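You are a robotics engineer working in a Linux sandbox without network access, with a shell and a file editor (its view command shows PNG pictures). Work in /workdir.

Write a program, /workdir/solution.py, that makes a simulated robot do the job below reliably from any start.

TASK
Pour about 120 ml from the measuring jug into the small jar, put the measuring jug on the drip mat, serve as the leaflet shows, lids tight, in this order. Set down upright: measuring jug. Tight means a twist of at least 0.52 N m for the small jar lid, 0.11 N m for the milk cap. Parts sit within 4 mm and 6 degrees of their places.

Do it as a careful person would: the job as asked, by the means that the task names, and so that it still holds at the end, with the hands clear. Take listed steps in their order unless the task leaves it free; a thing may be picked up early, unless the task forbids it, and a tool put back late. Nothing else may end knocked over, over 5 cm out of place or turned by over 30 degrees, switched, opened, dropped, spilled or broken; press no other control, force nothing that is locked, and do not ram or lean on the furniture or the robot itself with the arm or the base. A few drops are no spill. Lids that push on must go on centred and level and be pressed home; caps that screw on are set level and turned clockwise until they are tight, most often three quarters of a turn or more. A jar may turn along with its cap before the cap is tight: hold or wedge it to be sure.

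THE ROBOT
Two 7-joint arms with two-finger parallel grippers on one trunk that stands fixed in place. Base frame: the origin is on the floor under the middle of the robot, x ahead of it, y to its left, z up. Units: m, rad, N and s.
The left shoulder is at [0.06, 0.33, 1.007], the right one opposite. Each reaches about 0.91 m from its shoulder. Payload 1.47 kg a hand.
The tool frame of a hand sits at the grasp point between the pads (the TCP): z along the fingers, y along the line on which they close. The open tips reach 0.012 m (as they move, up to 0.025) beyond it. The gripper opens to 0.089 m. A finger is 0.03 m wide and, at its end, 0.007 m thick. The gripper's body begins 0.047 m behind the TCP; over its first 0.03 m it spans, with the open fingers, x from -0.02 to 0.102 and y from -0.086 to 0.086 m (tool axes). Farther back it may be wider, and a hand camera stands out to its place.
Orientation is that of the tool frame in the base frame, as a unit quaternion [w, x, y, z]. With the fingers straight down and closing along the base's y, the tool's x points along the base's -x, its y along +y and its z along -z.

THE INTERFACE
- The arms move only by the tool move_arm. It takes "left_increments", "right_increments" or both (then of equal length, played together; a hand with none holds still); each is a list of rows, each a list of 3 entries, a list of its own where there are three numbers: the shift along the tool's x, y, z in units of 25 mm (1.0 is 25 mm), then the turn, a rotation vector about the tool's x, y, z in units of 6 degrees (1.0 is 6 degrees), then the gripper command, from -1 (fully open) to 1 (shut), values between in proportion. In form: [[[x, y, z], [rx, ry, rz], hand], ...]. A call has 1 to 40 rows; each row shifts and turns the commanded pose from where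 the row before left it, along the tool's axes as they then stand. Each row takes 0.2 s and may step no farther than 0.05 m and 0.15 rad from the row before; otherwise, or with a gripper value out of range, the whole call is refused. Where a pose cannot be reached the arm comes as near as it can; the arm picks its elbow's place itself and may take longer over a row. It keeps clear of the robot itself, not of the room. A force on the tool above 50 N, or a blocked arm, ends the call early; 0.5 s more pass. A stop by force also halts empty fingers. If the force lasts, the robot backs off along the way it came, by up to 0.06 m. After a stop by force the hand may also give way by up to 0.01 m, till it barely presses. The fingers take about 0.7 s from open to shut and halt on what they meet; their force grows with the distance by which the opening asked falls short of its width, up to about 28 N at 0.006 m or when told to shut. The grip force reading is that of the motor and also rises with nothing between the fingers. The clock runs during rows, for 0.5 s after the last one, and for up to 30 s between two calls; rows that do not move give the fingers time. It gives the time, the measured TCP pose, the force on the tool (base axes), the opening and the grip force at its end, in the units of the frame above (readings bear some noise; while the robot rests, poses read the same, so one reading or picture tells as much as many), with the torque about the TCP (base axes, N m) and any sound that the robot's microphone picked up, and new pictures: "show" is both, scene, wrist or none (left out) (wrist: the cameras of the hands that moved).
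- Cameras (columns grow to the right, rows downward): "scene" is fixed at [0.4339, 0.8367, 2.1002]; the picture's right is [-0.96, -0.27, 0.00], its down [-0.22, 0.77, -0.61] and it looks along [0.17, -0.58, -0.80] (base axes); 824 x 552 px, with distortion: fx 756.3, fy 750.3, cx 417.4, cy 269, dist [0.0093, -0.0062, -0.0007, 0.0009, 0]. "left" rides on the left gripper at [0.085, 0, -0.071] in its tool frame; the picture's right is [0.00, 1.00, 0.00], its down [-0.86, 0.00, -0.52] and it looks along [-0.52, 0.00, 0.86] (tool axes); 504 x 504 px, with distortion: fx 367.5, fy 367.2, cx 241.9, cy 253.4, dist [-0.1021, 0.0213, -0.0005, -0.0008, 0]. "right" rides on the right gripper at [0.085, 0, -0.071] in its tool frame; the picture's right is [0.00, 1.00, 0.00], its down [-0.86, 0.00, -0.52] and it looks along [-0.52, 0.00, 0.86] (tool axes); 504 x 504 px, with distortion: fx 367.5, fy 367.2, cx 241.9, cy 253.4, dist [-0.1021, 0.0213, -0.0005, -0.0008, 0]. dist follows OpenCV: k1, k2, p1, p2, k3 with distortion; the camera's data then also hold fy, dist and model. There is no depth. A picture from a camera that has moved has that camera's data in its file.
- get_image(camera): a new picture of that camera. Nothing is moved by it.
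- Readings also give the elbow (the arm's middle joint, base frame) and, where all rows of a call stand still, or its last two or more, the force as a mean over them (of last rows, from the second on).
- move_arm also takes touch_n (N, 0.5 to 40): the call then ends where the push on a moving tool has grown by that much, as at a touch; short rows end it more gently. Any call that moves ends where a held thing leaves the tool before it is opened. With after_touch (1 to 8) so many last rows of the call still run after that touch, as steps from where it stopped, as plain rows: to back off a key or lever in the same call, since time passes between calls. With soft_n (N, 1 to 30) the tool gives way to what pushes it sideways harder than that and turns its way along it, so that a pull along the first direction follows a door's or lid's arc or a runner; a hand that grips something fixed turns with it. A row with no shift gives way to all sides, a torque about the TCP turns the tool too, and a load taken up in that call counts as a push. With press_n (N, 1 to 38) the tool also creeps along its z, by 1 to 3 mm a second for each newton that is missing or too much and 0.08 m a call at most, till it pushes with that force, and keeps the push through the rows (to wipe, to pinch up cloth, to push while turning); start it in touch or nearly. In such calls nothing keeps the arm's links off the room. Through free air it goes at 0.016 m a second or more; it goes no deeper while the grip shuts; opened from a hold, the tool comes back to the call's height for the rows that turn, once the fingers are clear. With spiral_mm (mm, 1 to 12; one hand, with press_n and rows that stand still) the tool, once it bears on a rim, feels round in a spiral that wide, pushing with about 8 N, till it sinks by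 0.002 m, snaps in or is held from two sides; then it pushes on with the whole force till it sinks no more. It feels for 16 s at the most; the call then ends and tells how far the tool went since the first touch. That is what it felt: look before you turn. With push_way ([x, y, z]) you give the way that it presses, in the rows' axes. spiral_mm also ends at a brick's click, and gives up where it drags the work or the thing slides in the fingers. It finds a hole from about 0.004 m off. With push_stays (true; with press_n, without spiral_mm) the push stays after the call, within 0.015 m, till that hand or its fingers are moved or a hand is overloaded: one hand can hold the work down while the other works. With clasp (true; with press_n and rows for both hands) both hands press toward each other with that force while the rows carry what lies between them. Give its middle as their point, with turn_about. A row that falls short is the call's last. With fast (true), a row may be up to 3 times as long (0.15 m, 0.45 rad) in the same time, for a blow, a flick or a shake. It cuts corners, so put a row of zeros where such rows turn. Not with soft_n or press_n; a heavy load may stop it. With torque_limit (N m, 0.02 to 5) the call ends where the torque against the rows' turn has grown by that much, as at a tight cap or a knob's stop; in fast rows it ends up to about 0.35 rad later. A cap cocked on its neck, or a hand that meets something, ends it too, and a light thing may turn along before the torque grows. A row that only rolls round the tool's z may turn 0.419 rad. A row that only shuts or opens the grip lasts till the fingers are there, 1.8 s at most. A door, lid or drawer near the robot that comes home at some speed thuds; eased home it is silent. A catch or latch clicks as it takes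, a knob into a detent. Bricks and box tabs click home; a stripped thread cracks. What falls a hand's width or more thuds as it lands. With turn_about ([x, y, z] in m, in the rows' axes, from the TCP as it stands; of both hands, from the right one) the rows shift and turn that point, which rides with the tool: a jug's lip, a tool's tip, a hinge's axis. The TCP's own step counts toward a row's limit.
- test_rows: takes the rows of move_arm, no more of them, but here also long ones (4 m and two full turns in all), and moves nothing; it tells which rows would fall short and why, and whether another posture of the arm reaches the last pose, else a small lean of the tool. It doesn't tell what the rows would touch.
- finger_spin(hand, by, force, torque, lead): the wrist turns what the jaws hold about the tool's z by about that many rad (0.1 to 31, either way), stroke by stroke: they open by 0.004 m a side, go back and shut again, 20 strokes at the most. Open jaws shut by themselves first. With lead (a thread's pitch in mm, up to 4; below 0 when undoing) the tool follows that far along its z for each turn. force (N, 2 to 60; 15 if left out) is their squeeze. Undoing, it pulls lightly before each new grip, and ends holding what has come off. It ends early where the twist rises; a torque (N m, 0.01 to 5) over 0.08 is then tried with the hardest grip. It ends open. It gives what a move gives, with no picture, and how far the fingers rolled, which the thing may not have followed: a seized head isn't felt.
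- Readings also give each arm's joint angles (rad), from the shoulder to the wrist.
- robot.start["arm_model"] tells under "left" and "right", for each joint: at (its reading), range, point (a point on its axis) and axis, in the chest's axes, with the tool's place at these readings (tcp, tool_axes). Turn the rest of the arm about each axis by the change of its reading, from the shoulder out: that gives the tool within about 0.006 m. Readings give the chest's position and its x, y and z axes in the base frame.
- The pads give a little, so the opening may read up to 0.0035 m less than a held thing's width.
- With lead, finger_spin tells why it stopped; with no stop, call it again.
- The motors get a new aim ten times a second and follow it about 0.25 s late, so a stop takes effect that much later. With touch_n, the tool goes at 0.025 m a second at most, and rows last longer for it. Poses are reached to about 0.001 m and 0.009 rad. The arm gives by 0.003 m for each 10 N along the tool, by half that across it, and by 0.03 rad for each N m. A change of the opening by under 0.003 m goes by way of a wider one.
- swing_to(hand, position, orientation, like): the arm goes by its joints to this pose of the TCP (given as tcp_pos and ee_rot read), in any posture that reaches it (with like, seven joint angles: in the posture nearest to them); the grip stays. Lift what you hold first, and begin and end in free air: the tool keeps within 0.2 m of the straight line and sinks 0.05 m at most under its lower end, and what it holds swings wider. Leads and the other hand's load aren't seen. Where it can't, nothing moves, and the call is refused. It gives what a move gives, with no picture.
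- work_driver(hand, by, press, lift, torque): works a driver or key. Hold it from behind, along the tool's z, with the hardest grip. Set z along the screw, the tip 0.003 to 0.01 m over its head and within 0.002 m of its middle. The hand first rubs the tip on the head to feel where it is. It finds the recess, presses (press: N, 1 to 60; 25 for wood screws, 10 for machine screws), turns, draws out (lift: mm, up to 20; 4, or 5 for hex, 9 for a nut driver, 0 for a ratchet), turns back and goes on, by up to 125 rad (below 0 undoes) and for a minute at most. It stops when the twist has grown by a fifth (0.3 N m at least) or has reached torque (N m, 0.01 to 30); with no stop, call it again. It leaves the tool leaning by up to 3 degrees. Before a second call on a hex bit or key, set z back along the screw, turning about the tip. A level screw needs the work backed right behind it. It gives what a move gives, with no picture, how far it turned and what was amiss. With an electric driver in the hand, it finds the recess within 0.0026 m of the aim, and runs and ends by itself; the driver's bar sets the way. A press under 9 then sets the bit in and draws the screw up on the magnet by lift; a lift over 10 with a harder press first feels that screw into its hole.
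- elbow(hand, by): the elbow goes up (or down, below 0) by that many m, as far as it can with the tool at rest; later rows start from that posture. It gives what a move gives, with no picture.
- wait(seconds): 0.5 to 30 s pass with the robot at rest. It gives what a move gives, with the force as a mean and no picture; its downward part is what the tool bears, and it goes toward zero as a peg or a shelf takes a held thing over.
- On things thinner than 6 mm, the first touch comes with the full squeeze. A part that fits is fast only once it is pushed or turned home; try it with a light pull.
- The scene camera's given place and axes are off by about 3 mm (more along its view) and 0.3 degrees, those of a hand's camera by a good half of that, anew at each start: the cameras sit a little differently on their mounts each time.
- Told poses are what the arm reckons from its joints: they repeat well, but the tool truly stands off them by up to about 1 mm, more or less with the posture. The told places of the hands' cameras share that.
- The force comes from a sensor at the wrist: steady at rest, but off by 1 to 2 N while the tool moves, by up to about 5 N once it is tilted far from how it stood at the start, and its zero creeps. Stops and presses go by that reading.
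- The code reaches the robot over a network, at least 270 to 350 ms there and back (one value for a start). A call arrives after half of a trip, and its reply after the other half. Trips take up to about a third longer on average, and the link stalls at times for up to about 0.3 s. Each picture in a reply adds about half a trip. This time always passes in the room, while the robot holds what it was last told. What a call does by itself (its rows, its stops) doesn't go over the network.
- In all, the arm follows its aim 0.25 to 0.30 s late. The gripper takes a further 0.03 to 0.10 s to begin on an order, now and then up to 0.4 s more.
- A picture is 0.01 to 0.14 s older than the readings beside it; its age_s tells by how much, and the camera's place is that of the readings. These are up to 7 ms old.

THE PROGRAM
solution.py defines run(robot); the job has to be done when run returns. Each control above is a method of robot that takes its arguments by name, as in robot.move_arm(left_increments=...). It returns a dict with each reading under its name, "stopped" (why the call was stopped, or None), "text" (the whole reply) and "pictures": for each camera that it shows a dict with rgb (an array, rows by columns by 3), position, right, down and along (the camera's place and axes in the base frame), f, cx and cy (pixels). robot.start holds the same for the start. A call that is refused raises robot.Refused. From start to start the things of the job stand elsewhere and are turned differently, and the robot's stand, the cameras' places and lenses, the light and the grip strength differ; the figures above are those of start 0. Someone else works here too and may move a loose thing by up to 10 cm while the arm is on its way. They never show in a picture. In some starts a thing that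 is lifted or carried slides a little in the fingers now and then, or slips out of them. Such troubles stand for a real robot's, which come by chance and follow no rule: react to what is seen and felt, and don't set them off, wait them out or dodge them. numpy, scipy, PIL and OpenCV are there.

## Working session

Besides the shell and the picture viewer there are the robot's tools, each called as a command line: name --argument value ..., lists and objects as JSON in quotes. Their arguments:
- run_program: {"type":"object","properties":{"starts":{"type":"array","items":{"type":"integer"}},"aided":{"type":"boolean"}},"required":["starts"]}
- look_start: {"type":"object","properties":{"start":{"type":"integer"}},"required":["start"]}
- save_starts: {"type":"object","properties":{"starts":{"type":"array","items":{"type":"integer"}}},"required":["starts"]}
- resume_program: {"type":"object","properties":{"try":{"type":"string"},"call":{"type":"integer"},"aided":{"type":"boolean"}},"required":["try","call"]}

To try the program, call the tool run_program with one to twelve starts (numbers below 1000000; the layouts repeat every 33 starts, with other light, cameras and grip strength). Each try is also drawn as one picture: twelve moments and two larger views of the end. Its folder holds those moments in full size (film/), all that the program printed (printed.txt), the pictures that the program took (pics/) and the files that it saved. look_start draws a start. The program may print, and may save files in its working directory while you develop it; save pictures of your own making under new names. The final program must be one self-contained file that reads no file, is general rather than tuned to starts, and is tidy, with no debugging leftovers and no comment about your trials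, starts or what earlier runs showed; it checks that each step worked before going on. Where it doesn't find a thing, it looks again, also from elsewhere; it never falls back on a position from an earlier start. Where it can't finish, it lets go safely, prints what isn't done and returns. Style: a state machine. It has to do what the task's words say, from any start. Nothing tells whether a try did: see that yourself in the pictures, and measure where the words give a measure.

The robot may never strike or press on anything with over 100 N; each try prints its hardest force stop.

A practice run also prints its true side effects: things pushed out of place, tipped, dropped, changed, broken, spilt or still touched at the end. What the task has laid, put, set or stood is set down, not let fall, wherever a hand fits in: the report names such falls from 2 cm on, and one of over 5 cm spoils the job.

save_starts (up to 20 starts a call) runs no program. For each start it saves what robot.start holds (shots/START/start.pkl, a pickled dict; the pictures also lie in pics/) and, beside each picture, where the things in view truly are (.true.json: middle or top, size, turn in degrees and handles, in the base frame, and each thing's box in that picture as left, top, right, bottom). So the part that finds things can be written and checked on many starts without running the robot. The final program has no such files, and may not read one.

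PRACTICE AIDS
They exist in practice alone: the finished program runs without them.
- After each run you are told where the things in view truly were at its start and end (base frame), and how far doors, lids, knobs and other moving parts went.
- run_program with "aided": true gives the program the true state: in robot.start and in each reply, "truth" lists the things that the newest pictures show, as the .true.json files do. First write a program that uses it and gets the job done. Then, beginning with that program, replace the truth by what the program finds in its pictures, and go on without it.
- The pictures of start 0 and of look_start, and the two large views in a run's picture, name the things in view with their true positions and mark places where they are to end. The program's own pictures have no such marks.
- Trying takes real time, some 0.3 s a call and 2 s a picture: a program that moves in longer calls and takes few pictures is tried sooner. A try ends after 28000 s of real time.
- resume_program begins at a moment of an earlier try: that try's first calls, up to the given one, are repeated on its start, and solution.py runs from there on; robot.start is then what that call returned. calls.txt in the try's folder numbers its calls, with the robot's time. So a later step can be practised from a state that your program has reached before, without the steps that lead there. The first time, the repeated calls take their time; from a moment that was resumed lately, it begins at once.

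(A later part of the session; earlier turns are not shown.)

```bash
cd /workdir; cat src/45_skills.py
```

```text
# ------------------------------------------------------------------------------------------------- skills

APPROACH, HOVER, HEADROOM = 0.06, 0.045, 0.165
CAMERA_PLACE, CAMERA_PITCH = np.array([0.085, 0, -0.071]), 31
# The points, as offsets from the board, at which the left and the right hand look to see the whole counter.
OVERVIEW = [[(0.15, 0.08), (-0.14, 0.0), (-0.13, 0.27)], [(0.14, -0.1), (-0.15, -0.1), (-0.14, -0.37)]]
# The angles by which a hand may turn a lid in one stroke, and how much less welcome each of them is.
SWEEPS = {200: 0, 120: 0.5, 70: 1.5, 30: 4}
# Where a part is tried, one after the other, round the place where its hole is seen.
FEELERS = np.vstack([0 * X, 0.001 * direction(np.arange(6) * 60), 0.002 * direction(np.arange(9) * 40)])


class Choice:
    """A planned way to pick a thing up."""

    def __init__(self, arm, grasp, plan, cost):
        self.arm, self.grasp, self.plan, self.cost = arm, grasp, plan, cost


def cheapest(options):
    return sorted(options, key=lambda option: option.cost)


def varied(plans, count):
    """The best few of some plans that differ clearly in where they put the hand."""
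    chosen = []
    for plan in plans:
        if all(norm(turn_between(plan.stroke[-1], other.stroke[-1])) > 0.6 for other in chosen):
            chosen.append(plan)
    return chosen[:count]


def squeeze(arm, thing, grasp):
    arm.grip(0)
    if not -0.006 < arm.width - grasp.width < 0.004 or arm.width < grasp.width / 2:
        raise Astray(thing, f"the fingers shut to {arm.width / MM:.0f} mm")


def reach_in(arm, thing, tool):
    """Moves the open fingers round a thing, feeling for anything in their way."""
    for force in 7, 12:
        if not arm.probe(tool, step=0.005, touch_n=force)["stopped"] or norm(origin(arm.pose) - origin(tool)) < 0.0025:
            return
    raise Astray(thing, "the fingers met something on their way")


class Astray(Setback):
    """A thing is not as it was believed to be, and has to be looked for."""

    def __init__(self, thing, sign):
        super().__init__(f"the {thing.name} is in doubt: {sign}")
        self.thing = thing


class Twist:
    """A hand at a lid, which it turns stroke by stroke about the vertical through its centre."""

    def __init__(self, arm, thing, plan, centre):
        self.arm, self.thing, self.grasp, self.centre = arm, thing, plan.grasp, centre
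        self.sense, self.sweep = np.sign(plan.sweep), abs(plan.sweep)
        self.start = shifted(plan.stroke[1], centre - origin(plan.stroke[1] @ inverse(plan.grasp.tool)))
        self.idle = 0.0

    @property
    def angle(self):
        """How far the hand has come in this stroke."""
        return (self.sense * yaw_of(self.arm.pose @ inverse(self.start)) + 60) % 360 - 60

    @property
    def resistance(self):
        """The torque against the turn."""
        lever = origin(self.arm.pose) - self.centre
        return -self.sense * (self.arm.reading("moment") + np.cross(lever, self.arm.reading("force")))[2] - self.idle

    def grip(self, rise=0.0):
        """Takes a new grip at the beginning of the stroke."""
        self.arm.grip(self.grasp.opening)
        self.arm.way_out = HOVER * Z
        if abs(self.angle) > 2:
            self.turn(-self.angle)
        reach_in(self.arm, self.thing, shifted(self.start, rise * Z))
        self.idle += self.resistance
        squeeze(self.arm, self.thing, self.grasp)

    def turn(self, angle, pace=8, lead=0.0, **options):
        """Turns by pace degrees a row and rises by lead a turn; tells whether the turn was stopped."""
        arm, count = self.arm, int(np.ceil(abs(angle) / pace))
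        up = arm.pose[2, :3]
        if "press_n" in options:
            options["push_way"] = (-up).tolist()
        row = [(up * angle / count * lead / 360 / 0.025).tolist(), (up * self.sense * angle / count / 6).tolist(),
               arm.command()]
        pivot = apply(inverse(arm.pose), np.append(self.centre[:2], arm.pose[2, 3]))
        return bool(arm.play([row] * count, turn_about=pivot.tolist(), **options)["stopped"])

    def leave(self):
        self.arm.grip(self.grasp.opening)
        self.arm.withdraw()


class Skills:
    """Looking, picking, placing and screwing. Each skill checks its outcome and raises Setback if it is amiss."""

    def __init__(self, robot):
        self.robot = robot
        readings = dict(robot.start)
        self.left, self.right = self.arms = [Arm(robot, name, readings) for name in ("left", "right")]
        self.left.other, self.right.other = self.right, self.left
        self.eyes = Eyes(robot, self.arms)
        self.room = None
        self.rests = {arm: self.rest_posture(arm.model) for arm in self.arms}

    def holding(self, thing):
        return next((arm for arm in self.arms if arm.held is thing), None)

    # Getting about

    @staticmethod
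    def rest_posture(model):
        """The posture in which an arm waits beside the robot."""
        postures = model.solve(tool_pose((0.2, 0.62 * model.side, 1.22), 50 * model.side, 90)[None])[0]
        return postures[np.argmin(model.strain(postures) + abs(postures[:, [2, 4]]).sum(1))]

    def resting(self, arm):
        """The outline of an arm once it has made room."""
        return arm.outline() if arm.held else arm.outline(self.rests[arm], hand_balls([OPEN]))

    def travel(self, arm, posture):
        upright = None
        if arm.held and lean_of(arm.pose @ arm.hold) < 15 and lean_of(arm.model.tool(posture) @ arm.hold) < 15:
            upright = (arm.hold[:3, 2], 22 if arm.held in (JUG, JAR) else 50)
        return arm.travel(posture, self.room.blocks(), upright)

    def leave_the_way(self, arm):
        """Takes an arm to its rest, or with its load to its side of the counter; tells whether there was a way."""
        if not arm.held:
            return abs(arm.posture - self.rests[arm]).max() < 0.25 or self.travel(arm, self.rests[arm])
        spot = np.array([self.room.centre[0] + COUNTER_EDGE + 0.1, 0.52 * arm.model.side, COUNTER + HEADROOM + 0.03])
        tool = shifted(arm.pose, spot - origin(arm.pose @ arm.hold))
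        plans = arm.rate([[turned(tool, Z, yaw, spot)] for yaw in ALL_ROUND], arm.hand(), self.room.blocks())
        return any(self.travel(arm, plan.first) for plan in plans[:3])

    def park(self, arm):
        """Gets an arm out of the way; if the other one hems it in, that one goes first."""
        if not (self.leave_the_way(arm) or self.leave_the_way(arm.other) and self.leave_the_way(arm)):
            raise Setback(f"the {arm.name} arm found no way back")

    def go(self, arm, plans, purpose):
        """Takes the arm to the beginning of the first plan that it can get to."""
        for plan in plans[:6]:
            if self.travel(arm, plan.first):
                arm.check_grip()
                return plan
        raise Setback(f"the {arm.name} arm found no way to {purpose}")

    # Looking

    def view_plans(self, arm, point, distance, slope, heading, other):
        """Plans that give the hand's camera a clear view of a point, down by slope and along heading if it can."""
        target = frame(-CAMERA_PLACE - distance * spin(-np.radians(CAMERA_PITCH) * Y) @ Z)
        tools, costs = [], []
        for way, extra in itertools.product(ALL_ROUND, (0, -slope / 4, 12)):
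            tools += [tool_pose(point, way, slope + extra - CAMERA_PITCH) @ target,
                      tool_pose(point, way + 180, 180 - slope - extra - CAMERA_PITCH) @ target]
            costs += 2 * [abs(extra) / 12 + (0 if heading is None else abs(wrap(way - heading)) / 30)]
        tools = np.array(tools)
        sights = point + (apply(tools, CAMERA_PLACE) - point)[:, None] * np.linspace(1, -0.6, 33)[:, None]
        subjects = [thing for thing in THINGS if thing.pose is not None and norm((thing.middle - point)[:2]) < 0.02]
        blocked = np.minimum(distance_to(self.room.clutter(*subjects, *FLAT), sights),
                             distance_to_balls(*other, sights)) < 0.02
        costs += 4 * blocked[:, :18].any(1) + 1.0 * blocked[:, 22:].any(1)
        return arm.rate(tools[:, None], hand_balls([OPEN]), self.room.blocks(), costs, other, breadth=30)

    def look_at(self, point, distance, slope, turn=None, arms=None):
        """A picture of a point by the free hand that suits best, turned so far from the view out of its shoulder."""
        options = []
        for arm in (arm for arm in arms or self.arms if not arm.held):
            if arm.other.held:
                self.park(arm.other)
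            heading = None if turn is None else heading_of(point - arm.model.shoulder) + turn
            plans = self.view_plans(arm, point, distance, slope, heading, self.resting(arm.other))
            if plans:
                options.append((plans[0].cost + 3 * norm(point - arm.model.shoulder), arm, plans))
        if not options:
            raise Setback("there is no viewpoint within reach")
        _, arm, plans = min(options, key=lambda option: option[0])
        self.park(arm.other)
        self.go(arm, plans, "a viewpoint")
        arm.grip(OPEN)
        return self.eyes.shoot(arm)

    def overview(self, turn=None):
        """Pictures of the whole counter."""
        return [self.look_at(self.room.centre + (x, y, 0), 0.36, 58, turn, [arm])
                for arm, points in zip(self.arms, OVERVIEW) if not arm.held for x, y in points]

    def locate(self, thing, glimpsed=False):
        """Looks for a thing round its last place, then everywhere, and from several sides till there is no doubt."""
        pictures, point = [], thing.middle
        for turn in -30, 40, -80, 85, 0, -120:
            self.room.headroom = 0.0 if glimpsed else HEADROOM
            distance, slope = (0.19 + thing.extent * 0.8, 46) if glimpsed else (0.36, 58)
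            pictures.append(self.look_at(point, distance, slope, turn))
            match = self.eyes.find(thing, pictures[-4:], point)
            if match and match.quality > SURE and match.handle_seen and len(pictures) > 1 and glimpsed:
                thing.move_to(match.pose)
                return
            if len(pictures) == 3 and not (match and match.quality > SURE):
                self.room.headroom = HEADROOM
                match = self.eyes.find(thing, self.overview(30)) or match
            glimpsed = match is not None
            if match:
                thing.move_to(match.pose)
                point = thing.middle
        raise Astray(thing, "it was not found")

    def sight(self, thing, *pictures):
        """Brings a thing's pose up to date from close pictures."""
        before = thing.pose
        match = self.eyes.track(thing, pictures, before)
        if match.lines < 0.25:
            raise Astray(thing, "it is not seen in its place")
        if match.lines < 0.45 and thing not in FLAT:
            rival = self.eyes.find(thing, pictures, thing.middle)
            if rival and rival.lines > match.lines + 0.1 and norm(origin(rival.pose) - origin(match.pose)) > 0.01:
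                raise Astray(thing, "it seems to be elsewhere")
        thing.move_to(match.pose)
        if norm(origin(match.pose) - origin(before)) > 0.01 or norm(turn_between(before, match.pose)) > 0.3:
            raise Astray(thing, "it has moved")

    # Picking and placing

    def grasp_plans(self, arm, poses, options, blocks):
        """Plans to come with one of some grasps to a thing at one of some poses and lift it, the best first."""
        pairs = [(grasp, pose) for grasp in options for pose in poses if abs(pose[2] @ grasp.tool[:, 1]) < 0.14]
        if not pairs:
            return []
        tools = np.array([pose @ grasp.tool for grasp, pose in pairs])
        plans = arm.rate(np.stack([backed(tools, APPROACH), tools, shifted(tools, HOVER * Z)], 1),
                         hand_balls([options[0].opening, options[0].width]), blocks,
                         [grasp.cost / 2 for grasp, _ in pairs], self.resting(arm.other), breadth=100)
        for plan in plans:
            plan.grasp, plan.pose = pairs[plan.index]
        return plans

    def choices(self, thing, options, targets, but=()):
        """Ways to pick a thing up so that it can be put at one of the targets, the best first."""
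        blocks, found = self.room.blocks(thing, *but), []
        for arm in self.arms:
            picks = {plan.grasp: plan for plan in self.grasp_plans(arm, thing.alike([thing.pose]), options, blocks)[::-1]}
            places = {plan.grasp: plan for plan in self.grasp_plans(arm, thing.alike(targets), list(picks), blocks)[::-1]}
            found += [Choice(arm, grasp, picks[grasp], picks[grasp].cost + place.cost
                             + 0.3 * abs(picks[grasp].last - place.last).max()) for grasp, place in places.items()]
        return cheapest(found)

    def close_on(self, arm, thing, grasp, tool):
        """From the beginning of a stroke: has a last look at a thing, moves in and shuts the fingers on it."""
        arm.grip(grasp.opening)
        aim = inverse(thing.pose) @ tool
        self.sight(thing, self.eyes.shoot(arm))
        tool = thing.pose @ aim
        arm.move(backed(tool, 0.045))
        arm.way_out = -APPROACH * tool[:3, 2]
        reach_in(arm, thing, tool)
        squeeze(arm, thing, grasp)

    def pick(self, thing, choices):
        """Picks a thing up in the first of the ways that an arm can get to; returns that arm."""
        for choice in choices[:6]:
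            arm = choice.arm
            self.park(arm.other)
            if self.travel(arm, choice.plan.first):
                self.close_on(arm, thing, choice.grasp, choice.plan.stroke[1])
                self.lift(arm, thing, choice.grasp)
                return arm
        raise Setback(f"no hand can get at the {thing.name}")

    def lift(self, arm, thing, grasp):
        arm.held, arm.hold, arm.grasp = thing, inverse(arm.pose) @ thing.pose, grasp
        arm.hold[1, 3] -= (arm.hold @ grasp.tool)[1, 3]
        thing.pose = thing.base = None
        arm.way_out = HOVER * Z
        arm.withdraw()
        arm.check_grip()

    def look_in_hand(self, arm):
        """Sees how the held thing sits in the fingers; returns the picture."""
        picture = self.eyes.shoot(arm)
        arm.check_grip()
        arm.hold = self.eyes.in_hand(arm, picture)
        return picture

    @staticmethod
    def lower(arm, goal):
        """Lowers the tool until what it holds bears on something; tells how far above the goal that is."""
        for _ in range(4):
            before = arm.pose[2, 3]
            reply = arm.probe(shifted(arm.pose, (goal[2, 3] - 0.005 - before) * Z), step=0.002, touch_n=4)
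            short = arm.pose[2, 3] - goal[2, 3]
            if not reply["stopped"] or short < 0.001 or before - arm.pose[2, 3] < 0.001:
                break
        arm.check_grip()
        return short

    def release(self, arm, base=None):
        """Lets go of what the hand holds, draws back and sees that the thing stays."""
        thing, pose = arm.held, arm.pose @ arm.hold
        arm.grip(arm.grasp.opening)
        if lean_of(pose) < 15:
            pose = frame(origin(pose), yaw_of(pose))
        if base is BOARD:
            pose[2, 3] = COUNTER + PLACES[thing][1][2, 3]
        elif base in (None, MAT):
            pose[2, 3] = floor_under(origin(pose), thing) + (lean_of(pose) > 45) * thing.radius
        thing.pose, thing.base = pose, base
        arm.held, arm.way_out = None, -APPROACH * arm.pose[:3, 2]
        arm.withdraw()
        self.sight(thing, self.eyes.shoot(arm))

    def hover(self, arm, targets, base):
        """Brings the held thing over one of the targets; returns that target as seen from there."""
        thing, tool = arm.held, inverse(arm.hold)
        targets = np.array([target for target in thing.alike(targets) if abs(target[2] @ tool[:, 1]) < 0.2])
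        tools = shifted(targets.reshape(-1, 4, 4) @ tool, 0.002 * Z)
        plans = arm.rate(np.stack([shifted(tools, HOVER * Z), tools, backed(tools, APPROACH)], 1),
                         hand_balls([arm.grasp.opening, arm.grasp.width]), self.room.blocks(base not in FLAT and base))
        target = targets[self.go(arm, plans, f"put the {thing.name} down").index]
        picture = self.look_in_hand(arm)
        if base:
            place = inverse(base.pose) @ target
            self.sight(base, picture)
            target = base.pose @ place
        return target

    def set_down(self, arm, targets, base=None):
        """Puts the held thing down at one of the targets."""
        goal = self.hover(arm, targets, base) @ inverse(arm.hold)
        arm.way_out = HOVER * Z
        arm.move(shifted(goal, 0.012 * Z), step=0.01)
        if self.lower(arm, goal) > 0.01:
            raise Setback(f"the {arm.held.name} met something on its way down")
        self.release(arm, base)

    def insert(self, arm):
        """Lowers the held part into its place in the leaflet's picture, and keeps hold of it."""
        part = arm.held
        base, place = PLACES[part]
        target = self.hover(arm, [base.pose @ place], base)
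        depth = base.height - place[2, 3]
        arm.way_out = HOVER * Z
        arm.move(shifted(target @ inverse(arm.hold), (depth + 0.008) * Z), step=0.008)
        self.sight(base, self.look_in_hand(arm))
        goal = shifted(arm.pose, origin(base.pose @ place) - origin(arm.pose @ arm.hold))
        for offset in FEELERS:
            above = shifted(goal, offset + (depth + 0.003) * Z)
            for _ in range(3):
                if norm((origin(arm.pose) - origin(above))[:2]) > 0.0002:
                    arm.move(above, step=0.004)
            if self.lower(arm, goal) < (depth + PROUD.get(part, 0)) / 2:
                return
            arm.move(above, step=0.004)
        raise Setback(f"the {part.name} did not go into its place")

    def bare_spots(self, thing, near, count):
        """Spots where a thing can be put down for a while."""
        return self.room.free_spots(thing.radius + 0.025, near, [(self.left.model.shoulder, 0.63)], thing)[:count]

    @staticmethod
    def grasps_of(part):
        return GRASPS[part] if part.upright else (FLIPPED if lean_of(part.pose) > 120 else FALLEN).get(part, [])

    def rearrange(self, part):
        """Stands a part on a bare spot; one that is upside down is only laid on its side, which is half of the way."""
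        poses = [frame()]
        if lean_of(part.pose) > 120:
            lying = turned(frame((part.radius + 0.005) * Z), X, 90) @ frame(-part.height / 2 * Z)
            poses = [frame(yaw=side + yaw) @ lying for side in (90, -90) for yaw in spaced(45, 15)]
        for count in 3, 12:
            targets = [frame(spot) @ pose for spot in self.bare_spots(part, part.middle, count) for pose in poses]
            choices = self.choices(part, self.grasps_of(part), targets)
            if choices:
                break
        self.set_down(self.pick(part, choices), targets)

    def fetch(self, part):
        """Picks a part up so that it can go to its place, after rearranging it if need be; returns the arm."""
        base, place = PLACES[part]
        for _ in range(3):
            if part.upright or part in SOCKETS:
                choices = self.choices(part, self.grasps_of(part), [base.pose @ place], [base not in FLAT and base])
                if choices or part in SOCKETS:
                    return self.pick(part, choices)
            self.rearrange(part)
        raise Setback(f"no hand can take the {part.name} to its place")

    # Screwing

    def twist_plans(self, arm, lid, centre, sense, other, sweeps=tuple(SWEEPS)):
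        """Plans to grip a lid and turn it (sense 1: anticlockwise) as far as the arm can in one go."""
        options = list(itertools.product(TWISTS[lid], ALL_ROUND))
        seat = frame(centre - lid.height / 2 * Z)
        blocks = self.room.blocks(lid, PLACES[lid][0], lid is LID and CLOSED_JAR)
        found = []
        for sweep in sweeps:
            if found and found[0].cost < SWEEPS[sweep] + 1:
                break
            strokes = [[seat @ frame(yaw=yaw + sense * angle) @ grasp.tool for angle in np.linspace(0, sweep, 6)]
                       for grasp, yaw in options]
            plans = arm.rate([[shifted(stroke[0], HOVER * Z)] + stroke for stroke in strokes],
                             hand_balls([TWISTS[lid][0].opening]), blocks,
                             [grasp.cost + SWEEPS[sweep] for grasp, _ in options], other, breadth=50)
            for plan in plans:
                plan.grasp, plan.sweep = options[plan.index][0], sense * sweep
            found = cheapest(found + plans)
        return found

    def come_to_twist(self, thing, sense, holder=None):
        """Brings a hand over a lid, or over the closed jar, ready to turn it."""
        lid = CAP if thing is CAP else LID
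        top = (thing.height - lid.height / 2) * Z
        if holder:
            plans = self.twist_plans(holder.other, lid, apply(thing.pose, top), sense, None)
        else:
            plans = cheapest(plan for arm in self.arms for plan in
                             self.twist_plans(arm, lid, apply(thing.pose, top), sense, self.resting(arm.other)))
        if not plans:
            raise Setback(f"no hand can turn the {lid.name}")
        arm = plans[0].arm
        if not holder:
            self.park(arm.other)
        plan = self.go(arm, [plan for plan in plans if plan.arm is arm], f"the {lid.name}")
        arm.grip(plan.grasp.opening)
        self.sight(thing, self.eyes.shoot(arm))
        twist = Twist(arm, thing, plan, apply(thing.pose, top))
        arm.move(shifted(twist.start, 0.03 * Z))
        return twist

    def hold_plans(self, jar, sense, yaws):
        """Ways to hold the jar by its handle, pointing one of some ways, while the other hand turns the lid."""
        place, options = origin(jar), list(itertools.product(JAR_BY_HANDLE, yaws))
        tools = np.array([frame(place, yaw) @ grasp.tool for grasp, yaw in options])
        strokes = np.stack([backed(tools, APPROACH), tools], 1)
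        costs = [grasp.cost + np.sqrt(abs(wrap(yaw - yaw_of(jar)))) / 10 for grasp, yaw in options]
        hand, blocks = hand_balls([JAR_BY_HANDLE[0].opening, JAR_BY_HANDLE[0].width]), self.room.blocks(CLOSED_JAR)
        found = []
        for sweep, arm in itertools.product((70, 30), self.arms):
            twists = self.twist_plans(arm, LID, place + 0.098 * Z, sense, self.resting(arm.other), [sweep])
            for twist in varied(twists, 6):
                if found and found[0].cost < twist.cost + 2:
                    break
                space = twist.space(hand_balls([twist.grasp.opening]))
                for plan in arm.other.rate(strokes, hand, blocks, costs, space, breadth=20):
                    plan.cost += twist.cost
                    plan.grasp, plan.yaw = options[plan.index]
                    found = cheapest(found + [plan])
        return found

    def turn_jar(self, yaw):
        """Turns the closed jar on the spot, by its lid, until the handle points along yaw."""
        jar = CLOSED_JAR
        twist = self.come_to_twist(jar, np.sign(wrap(yaw - yaw_of(jar.pose))))
        angle = (twist.sense * (yaw - yaw_of(jar.pose)) + 30) % 360 - 30
        strokes = int(abs(angle) / twist.sweep) + 1
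        for _ in range(strokes):
            twist.grip(0.004)
            before = twist.angle
            twist.turn(angle / strokes)
            twist.arm.settle()
            jar.move_to(turned(jar.pose, Z, twist.sense * (twist.angle - before)))
        twist.leave()
        self.sight(jar, self.eyes.shoot(twist.arm))

    def hold_jar(self, sense):
        """One hand takes the closed jar by its handle, after it has been turned toward that hand; returns that arm."""
        jar = CLOSED_JAR
        arcs = [np.linspace(0, turn, 30) + yaw_of(jar.pose) for turn in spaced(165, 15)]
        yaws = [arc[-1] for arc in arcs if arc[0] == arc[-1] or distance_to(
            self.room.clutter(jar, *FLAT), origin(jar.pose) + 0.02 * Z + 0.055 * direction(arc)).min() > 0.012]
        plans = self.hold_plans(jar.pose, sense, yaws)
        if plans and abs(wrap(plans[0].yaw - yaw_of(jar.pose))) > 1:
            self.turn_jar(plans[0].yaw)
            plans = self.hold_plans(jar.pose, sense, [yaw_of(jar.pose)])
        if not plans:
            raise Setback("two hands cannot get at the jar")
        arm = plans[0].arm
        self.park(arm.other)
        plan = self.go(arm, [plan for plan in plans if plan.arm is arm and plan.yaw == plans[0].yaw], "the jar's handle")
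        self.close_on(arm, jar, plan.grasp, plan.stroke[1])
        return arm
```

```bash
cd /workdir; cat src/50_job.py
```

```text
# ------------------------------------------------------------------------------------------------ the job

PORTION = 120
SPOUT = np.array([-0.051, 0, 0.122])
# The spout's way while the jug tips: the tilt, how far it stays short of the jar's axis, its height over the rim.
POUR_PATH = np.array([(0, 0.045, 0.06), (30, 0.026, 0.045), (55, 0.011, 0.024), (70, 0.007, 0.016), (88, 0.006, 0.012)])
# How many ml the jug gives for one more degree, at some tilts.
YIELD = ((70, 74, 78, 84), (10, 7, 4.5, 3))
# The torques that the closures are given, well above those that count as tight.
LID_TORQUE, CAP_TORQUE = 0.72, 0.17
RETRIES = 6


def pouring(jar, heading, tilt):
    """The jug's pose when it is tipped toward heading over a jar that stands at a point."""
    short, height = (np.interp(tilt, POUR_PATH[:, 0], POUR_PATH[:, k]) for k in (1, 2))
    lip = frame(jar + (JAR.height + height) * Z - short * direction(heading), heading + 180)
    return turned(lip, lip[:3, 1], -tilt) @ frame(-SPOUT)


class Job(Skills):
    """The state machine. Each state does one step, checks it, and names the next state."""

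    def __init__(self, robot):
        super().__init__(robot)
        self.undone = ["pouring", "jug on the mat"] + [part.name for part in PLACES]
        self.doubts = []
        self.poured, self.tilt = 0.0, 46.0

    def run(self):
        state, entries, setbacks = self.survey, Counter(), 0
        while state and entries[state] <= RETRIES:
            entries[state] += 1
            try:
                if setbacks:
                    self.recover(setbacks)
                state, setbacks = state(), 0
            except (Setback, self.robot.Refused) as setback:
                print(f"{state.__name__}: {setback}")
                setbacks += 1
                if isinstance(setback, Astray) and setback.thing not in self.doubts:
                    self.doubts.append(setback.thing)
        self.stand_down()
        print("Not done: " + ", ".join(self.undone) if self.undone else "The order is served.")

    def done(self, step):
        self.undone = [other for other in self.undone if other != step]

    # Setbacks

    def free_hands(self):
        """Gets both hands clear; a thing that is still held stays in its hand."""
        for arm in self.arms:
            try:
                arm.check_grip()
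            except Setback:
                arm.held.pose = frame(origin(arm.pose @ arm.hold) * (1, 1, 0) + COUNTER * Z)
                self.doubts.append(arm.held)
                arm.held = None
            if not arm.held and arm.opening == 0:
                arm.grip(min(arm.width + 0.02, OPEN))
        for arm in self.arms:
            arm.withdraw()

    def recover(self, setbacks):
        """Finds what is in doubt; when setbacks keep coming, looks over the whole counter again."""
        self.free_hands()
        if setbacks % 3 == 0 and not self.doubts and MAT.pose is not None:
            self.room.headroom = HEADROOM
            pictures = self.overview()
            for thing in (thing for thing in THINGS if thing.pose is not None):
                match = self.eyes.track(thing, pictures, thing.pose)
                if match.length > 100 and (match.quality < LIKELY or norm(origin(match.pose) - origin(thing.pose)) > 0.005):
                    self.doubts.append(thing)
        while self.doubts:
            self.locate(self.doubts[0])
            self.doubts.pop(0)
        if self.room:
            self.room.headroom = 0.0

    def put_aside(self, arm):
        yaws = ALL_ROUND if arm.held in HANDLES else (0,)
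        self.set_down(arm, [frame(spot, yaw) for spot in self.bare_spots(arm.held, origin(arm.pose), 8) for yaw in yaws
                            if self.has_room(arm.held, frame(spot, yaw))])

    def stand_down(self):
        """Puts down whatever is still held and takes the hands away."""
        for arm in self.arms if self.room else ():
            self.room.headroom = 0.0
            try:
                self.free_hands()
                if arm.held:
                    self.put_aside(arm)
                self.park(arm)
            except (Setback, self.robot.Refused) as setback:
                print(f"standing down: {setback}")

    def has_room(self, thing, pose):
        """Whether a vessel's handle would be clear of other things."""
        return thing not in HANDLES or distance_to(self.room.clutter(thing), apply(pose, (0.06, 0, 0.025))) > 0.025

    # Getting ready to pour

    def survey(self):
        """Finds the board, by which the room is known, and then everything else."""
        eyes = self.eyes
        pictures = [eyes.shoot(arm) for arm in self.arms]
        if not self.room:
            board = eyes.find(BOARD, pictures + [eyes.shoot()])
            if not board:
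                for arm in self.arms:
                    arm.move(shifted(arm.pose, (0.0, 0.04 * arm.model.side, 0.01)))
                raise Setback("the serving board is not in sight")
            BOARD.pose = board.pose
            self.room = eyes.room = Room(origin(BOARD.pose))
        self.room.headroom = HEADROOM
        pictures += self.overview()
        unsure = []
        for thing in (thing for thing in THINGS if thing not in (JAR, LID)):
            match = eyes.find(thing, pictures)
            if not match and thing is not COLLAR:
                pictures = pictures[:8] + self.overview(self.left.random.uniform(-60, 60))
                match = eyes.find(thing, pictures)
                if not match:
                    raise Setback(f"the {thing.name} is not in sight")
            thing.pose, thing.base = match and match.pose, HOLDER if thing in SOCKETS else None
            if thing is MAT:
                eyes.correct_aims(pictures, FLAT)
            if thing is not COLLAR and not (match.quality > SURE and match.handle_seen and thing.upright):
                unsure.append(thing)
        for thing in sorted(unsure, key=lambda thing: thing.pose[1, 3]):
            self.locate(thing, glimpsed=True)
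        self.room.headroom = 0.0
        return self.stage_jar

    def watched_pour(self, arm, spot, hold):
        """The best plan to tip the jug over a jar at a spot, with plans for the other hand to watch; or None."""
        strokes = [[pouring(spot, heading, tilt) @ inverse(hold) for tilt in POUR_PATH[:, 0]] for heading in ALL_ROUND]
        hand = np.concatenate([hand_balls([JUG_BY_HANDLE[0].width]), JUG.balls(hold)])
        for plan in arm.rate(strokes, hand, self.room.blocks(JUG, JAR, CLOSED_JAR), 0.0, self.resting(arm.other))[:5]:
            plan.views = self.view_plans(arm.other, spot + 0.055 * Z, 0.22, 20, None, plan.space(hand))
            if plan.views:
                return plan
        return None

    def stage_jar(self):
        """Stands the jar where two hands can open it and the jug can be tipped over it."""
        jar = CLOSED_JAR if LID.pose is None else JAR
        if self.holding(jar):
            self.put_aside(self.holding(jar))
        within = [(self.left.model.shoulder, 0.575), (self.right.model.shoulder, 0.86)]
        found = []
        for number, spot in enumerate(self.room.free_spots(0.048, origin(jar.pose), within, jar)[:14]):
            targets = [frame(spot, yaw) for yaw in ALL_ROUND if self.has_room(jar, frame(spot, yaw))]
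            pour = targets and self.watched_pour(self.left, spot, inverse(JUG_BY_HANDLE[1].tool))
            holds = pour and self.hold_plans(frame(spot, -90), 1, [yaw_of(target) for target in targets])
            for options, extra in (([frame(spot, holds[0].yaw)], 0), (targets, 2)) if holds else ():
                choices = self.choices(jar, GRASPS[jar], options)
                if choices:
                    found.append((pour.cost + holds[0].cost + choices[0].cost + extra, options, choices))
                    break
            found.sort(key=lambda option: option[0])
            if found and found[0][0] < 9 + 1.5 * number:
                break
        if not found:
            raise Setback("there is no room to open the jar")
        _, targets, choices = found[0]
        self.set_down(self.pick(jar, choices), targets)
        return self.open_jar if jar is CLOSED_JAR else self.take_jug

    def open_jar(self):
        """One hand holds the jar by its handle; the other undoes the lid until a light pull lifts it."""
        if CLOSED_JAR.pose is None:
            return self.lay_lid_aside
        holder = self.hold_jar(1)
        twist = self.come_to_twist(CLOSED_JAR, 1, holder)
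        arm, loosened = twist.arm, 0
        for _ in range(4 + int(500 / twist.sweep)):
            rise = min(loosened, 300) / 360 * 0.004
            twist.grip(rise + 0.0095 if loosened else 0.0)
            if loosened:
                twist.turn(twist.sweep, lead=0.003)
            else:
                twist.turn(min(twist.sweep, 80), pace=4)
            if twist.resistance < 0.3:
                loosened += twist.angle
            hold = inverse(arm.pose) @ frame(twist.centre + (rise - LID.height / 2) * Z)
            if loosened > 200 and not arm.probe(shifted(arm.pose, 0.012 * Z), step=0.002, touch_n=4)["stopped"]:
                JAR.pose, LID.pose, CLOSED_JAR.pose = CLOSED_JAR.pose, arm.pose @ hold, None
                self.lift(arm, LID, twist.grasp)
                holder.grip(JAR_BY_HANDLE[0].opening)
                holder.withdraw()
                self.sight(JAR, self.eyes.shoot(holder))
                return self.lay_lid_aside
        raise Astray(CLOSED_JAR, "its lid does not come off")

    def lay_lid_aside(self):
        arm = self.holding(LID)
        if arm:
            self.park(arm.other)
            spots = self.room.free_spots(0.05, BOARD.middle + (-0.2, 0.15, 0), [(arm.model.shoulder, 0.63)])
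            self.set_down(arm, [frame(spot) for spot in spots if norm(spot - origin(JAR.pose)) > 0.15][:3])
        return self.take_jug

    @staticmethod
    def on_mat():
        return [MAT.pose @ frame(MAT_FLOOR * Z, yaw) for yaw in ALL_ROUND]

    def jug_choices(self, targets, kinds=JUG_ANYHOW):
        return cheapest(choice for options in kinds for choice in self.choices(JUG, options, targets))

    def take_jug(self):
        """Takes the jug by its handle; if that points the wrong way, the jug is first stood elsewhere."""
        if self.holding(JUG):
            self.put_aside(self.holding(JUG))
        spot, choices = origin(JAR.pose), []
        for choice in self.jug_choices(self.on_mat(), (JUG_BY_HANDLE, JUG_ASKEW)):
            plan = len(choices) < 5 and self.watched_pour(choice.arm, spot, inverse(choice.grasp.tool))
            if plan:
                choice.cost += plan.cost
                choices.append(choice)
        if choices:
            self.pick(JUG, cheapest(choices))
            return self.pour
        fit = [grasp for grasp in JUG_BY_HANDLE if self.watched_pour(self.left, spot, inverse(grasp.tool))]
        if not fit:
            return self.stage_jar
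        spots = self.room.free_spots(0.055, origin(JUG.pose), [(self.left.model.shoulder, 0.85)], JUG)[:25]
        poses = [frame(spot, yaw) for spot in spots for yaw in ALL_ROUND if self.has_room(JUG, frame(spot, yaw))]
        targets = [plan.pose for plan in self.grasp_plans(self.left, poses, fit, self.room.blocks(JUG)) if plan.cost < 4]
        self.set_down(self.pick(JUG, self.jug_choices(targets)), targets)
        return self.take_jug

    # Pouring

    def pour(self):
        """Tips the jug little by little while the other hand's camera reads the level in the jar."""
        arm = self.holding(JUG)
        plan = arm and self.watched_pour(arm, origin(JAR.pose), arm.hold)
        if not plan:
            return self.take_jug
        self.park(arm.other)
        self.go(arm, [plan], "the jar")
        self.go(arm.other, plan.views, "watch the jar")
        arm.other.grip(OPEN)
        from_above, from_the_side = self.look_in_hand(arm), self.eyes.shoot(arm.other)
        self.sight(JAR, from_the_side)
        backdrop = np.maximum(self.eyes.surfaces(from_the_side), 0) * (abs(FILLINGS - self.poured) > 10)

        def tipped(tilts):
            return [pouring(origin(JAR.pose), ALL_ROUND[plan.index], tilt) @ inverse(arm.hold) for tilt in tilts]

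        def read_level(seconds, most):
            arm.call("wait", seconds=seconds)
            clarity = (self.eyes.surfaces(self.eyes.shoot(arm.other)) - backdrop) * (FILLINGS < most)
            if clarity.max() > 0.15:
                self.poured = FILLINGS[np.argmax(clarity)]
            elif self.poured > 30 or self.tilt > 73:
                raise Setback("the level in the jar cannot be seen")

        try:
            arm.move(*tipped([0, 30, min(self.tilt, 55), self.tilt]), turn=0.07)
            while self.poured < PORTION - 3 and self.tilt < POUR_PATH[-1, 0]:
                step = np.clip(0.8 * (PORTION - self.poured) / np.interp(self.tilt, *YIELD), 0.5, 4)
                self.tilt += step
                arm.move(*tipped([self.tilt]), turn=0.012)
                read_level(1.0 + 3.0 * (self.poured > 0), self.poured + 12 * step + 25)
                if self.poured >= PORTION - 3:
                    read_level(5.0, self.poured + 10)
        finally:
            arm.move(*tipped([tilt for tilt in POUR_PATH[::-1, 0] if tilt <= lean_of(arm.pose @ arm.hold)]), turn=0.09)
        if abs(self.poured - PORTION) < 12:
            self.done("pouring")
        return self.put_jug_on_mat

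    def put_jug_on_mat(self):
        if self.holding(JUG) or norm(origin(JUG.pose) - origin(MAT.pose)) > 0.015:
            arm = self.holding(JUG) or self.pick(JUG, self.jug_choices(self.on_mat()))
            self.park(arm.other)
            self.set_down(arm, self.on_mat(), MAT)
            return self.put_jug_on_mat
        self.done("jug on the mat")
        return self.seat_jar

    # Serving

    @staticmethod
    def in_place(part):
        base, place = PLACES[part]
        return part.pose is not None and part.upright and norm(
            (origin(part.pose) - origin(base.pose @ place)) * (1, 1, 0.4)) < 0.0045

    def seat(self, part):
        """Brings a part to its place and lets go of it there, unless it is there already."""
        if not self.in_place(part):
            arm = self.holding(part) or self.fetch(part)
            self.park(arm.other)
            self.insert(arm)
            self.release(arm, PLACES[part][0])
            if not self.in_place(part):
                raise Astray(part, "it does not sit in its place")

    def seat_jar(self):
        self.seat(JAR)
        return self.fit_lid

    def wind(self, lid, snug, most):
        """Winds a lid down, pressing so that its vessel stays put, until it is snug; the hand keeps hold of it."""
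        twist = self.come_to_twist(lid, -1)
        wound = 0
        while wound < most:
            twist.grip(-min(wound / 360 * 0.003, PROUD[lid]))
            stopped = twist.turn(twist.sweep, press_n=12, torque_limit=snug)
            wound += max(twist.angle, 20)
            if stopped and twist.resistance > 0.6 * snug:
                break
        base, place = PLACES[lid]
        lid.pose = frame(np.append(twist.centre[:2], (base.pose @ place)[2, 3]))
        return twist

    def fit_lid(self):
        self.seat(LID)
        self.wind(LID, 0.12, 450).leave()
        CLOSED_JAR.pose, CLOSED_JAR.base, JAR.pose, LID.pose = JAR.pose, BOARD, None, None
        return self.tighten_lid

    def tighten_lid(self):
        """One hand holds the jar by its handle while the other turns the lid until the wrist feels it tight."""
        self.locate(CLOSED_JAR, glimpsed=True)
        holder = self.hold_jar(-1)
        twist = self.come_to_twist(CLOSED_JAR, -1, holder)
        for _ in range(2 + int(300 / twist.sweep)):
            twist.grip()
            twist.turn(twist.sweep - 8, pace=2, torque_limit=0.8 * LID_TORQUE)
            while twist.resistance < LID_TORQUE and twist.angle < twist.sweep - 3:
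                twist.turn(3, pace=1.5)
            if twist.resistance >= LID_TORQUE:
                twist.leave()
                holder.grip(JAR_BY_HANDLE[0].opening)
                holder.withdraw()
                self.done(LID.name)
                return self.face_handle
        raise Astray(CLOSED_JAR, "its lid does not get tight")

    def face_handle(self):
        """Turns the jar until its handle points as in the leaflet."""
        self.locate(CLOSED_JAR, glimpsed=True)
        for _ in range(3):
            yaw = yaw_of(BOARD.pose @ PLACES[JAR][1])
            if abs(wrap(yaw - yaw_of(CLOSED_JAR.pose))) < 2.5:
                self.done(JAR.name)
                return self.seat_bottle
            self.turn_jar(yaw)
        raise Setback("the jar's handle does not point the right way")

    def seat_bottle(self):
        self.seat(BOTTLE)
        self.done(BOTTLE.name)
        return self.fit_cap

    def fit_cap(self):
        """Screws the cap on; a firm push wedges the bottle in its recess while the cap is made tight."""
        self.seat(CAP)
        twist = self.wind(CAP, 0.08, 750)
        torques = []
        for share in 0.75, 0.85, 0.92, 1.0:
            twist.grip(-0.003)
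            push = min(share * float(twist.arm.reading("grasp_force")), 36)
            for _ in range(3):
                twist.turn(min(twist.sweep / 3, 15), pace=2.5, press_n=push, push_stays=True)
                torques.append(twist.resistance)
            twist.arm.move(shifted(twist.arm.pose, 0.0003 * push * Z), step=0.003)
            if np.mean(torques[-2:]) > CAP_TORQUE:
                break
        twist.leave()
        self.sight(CAP, self.eyes.shoot(twist.arm))
        self.done(CAP.name)
        return self.seat_vial

    def seat_vial(self):
        self.seat(VIAL)
        self.done(VIAL.name)
        return self.fit_cork

    def fit_cork(self):
        """Sets the cork in the vial and presses it home with the shut finger tips."""
        self.seat(CORK)
        top = apply(CORK.pose, CORK.height * Z)
        options = list(itertools.product(ALL_ROUND, (90, 80, 70)))
        tools = np.array([shifted(backed(tool_pose(top, heading, pitch), tip_reach(0)), 0.012 * np.cos(np.radians(pitch)) * Z)
                          for heading, pitch in options])
        for arm in sorted(self.arms, key=lambda arm: norm(origin(arm.pose) - top)):
            plans = arm.rate(np.stack([shifted(tools, HOVER * Z), shifted(tools, -0.01 * Z)], 1), hand_balls([0, 0.04]),
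                             self.room.blocks(CORK, VIAL), [(90 - pitch) / 5 for _, pitch in options],
                             self.resting(arm.other))
            if plans:
                break
        self.park(arm.other)
        tool = tools[self.go(arm, plans, "the cork").index]
        arm.grip(0)
        arm.way_out = HOVER * Z
        arm.move(shifted(tool, 0.008 * Z))
        self.lower(arm, tool)
        arm.stay(8, press_n=32, push_way=(-arm.pose[2, :3]).tolist())
        arm.withdraw()
        arm.grip(0.05)
        CORK.pose = VIAL.pose @ PLACES[CORK][1]
        self.sight(CORK, self.eyes.shoot(arm))
        self.done(CORK.name)
        return self.seat_straw

    def seat_straw(self):
        self.seat(STRAW)
        self.done(STRAW.name)
        return self.seat_stirrer

    def seat_stirrer(self):
        self.seat(STIRRER)
        self.done(STIRRER.name)
        return self.seat_tag

    def seat_tag(self):
        self.seat(TAG)
        self.done(TAG.name)
        return None


def run(robot):
    Job(robot).run()
```

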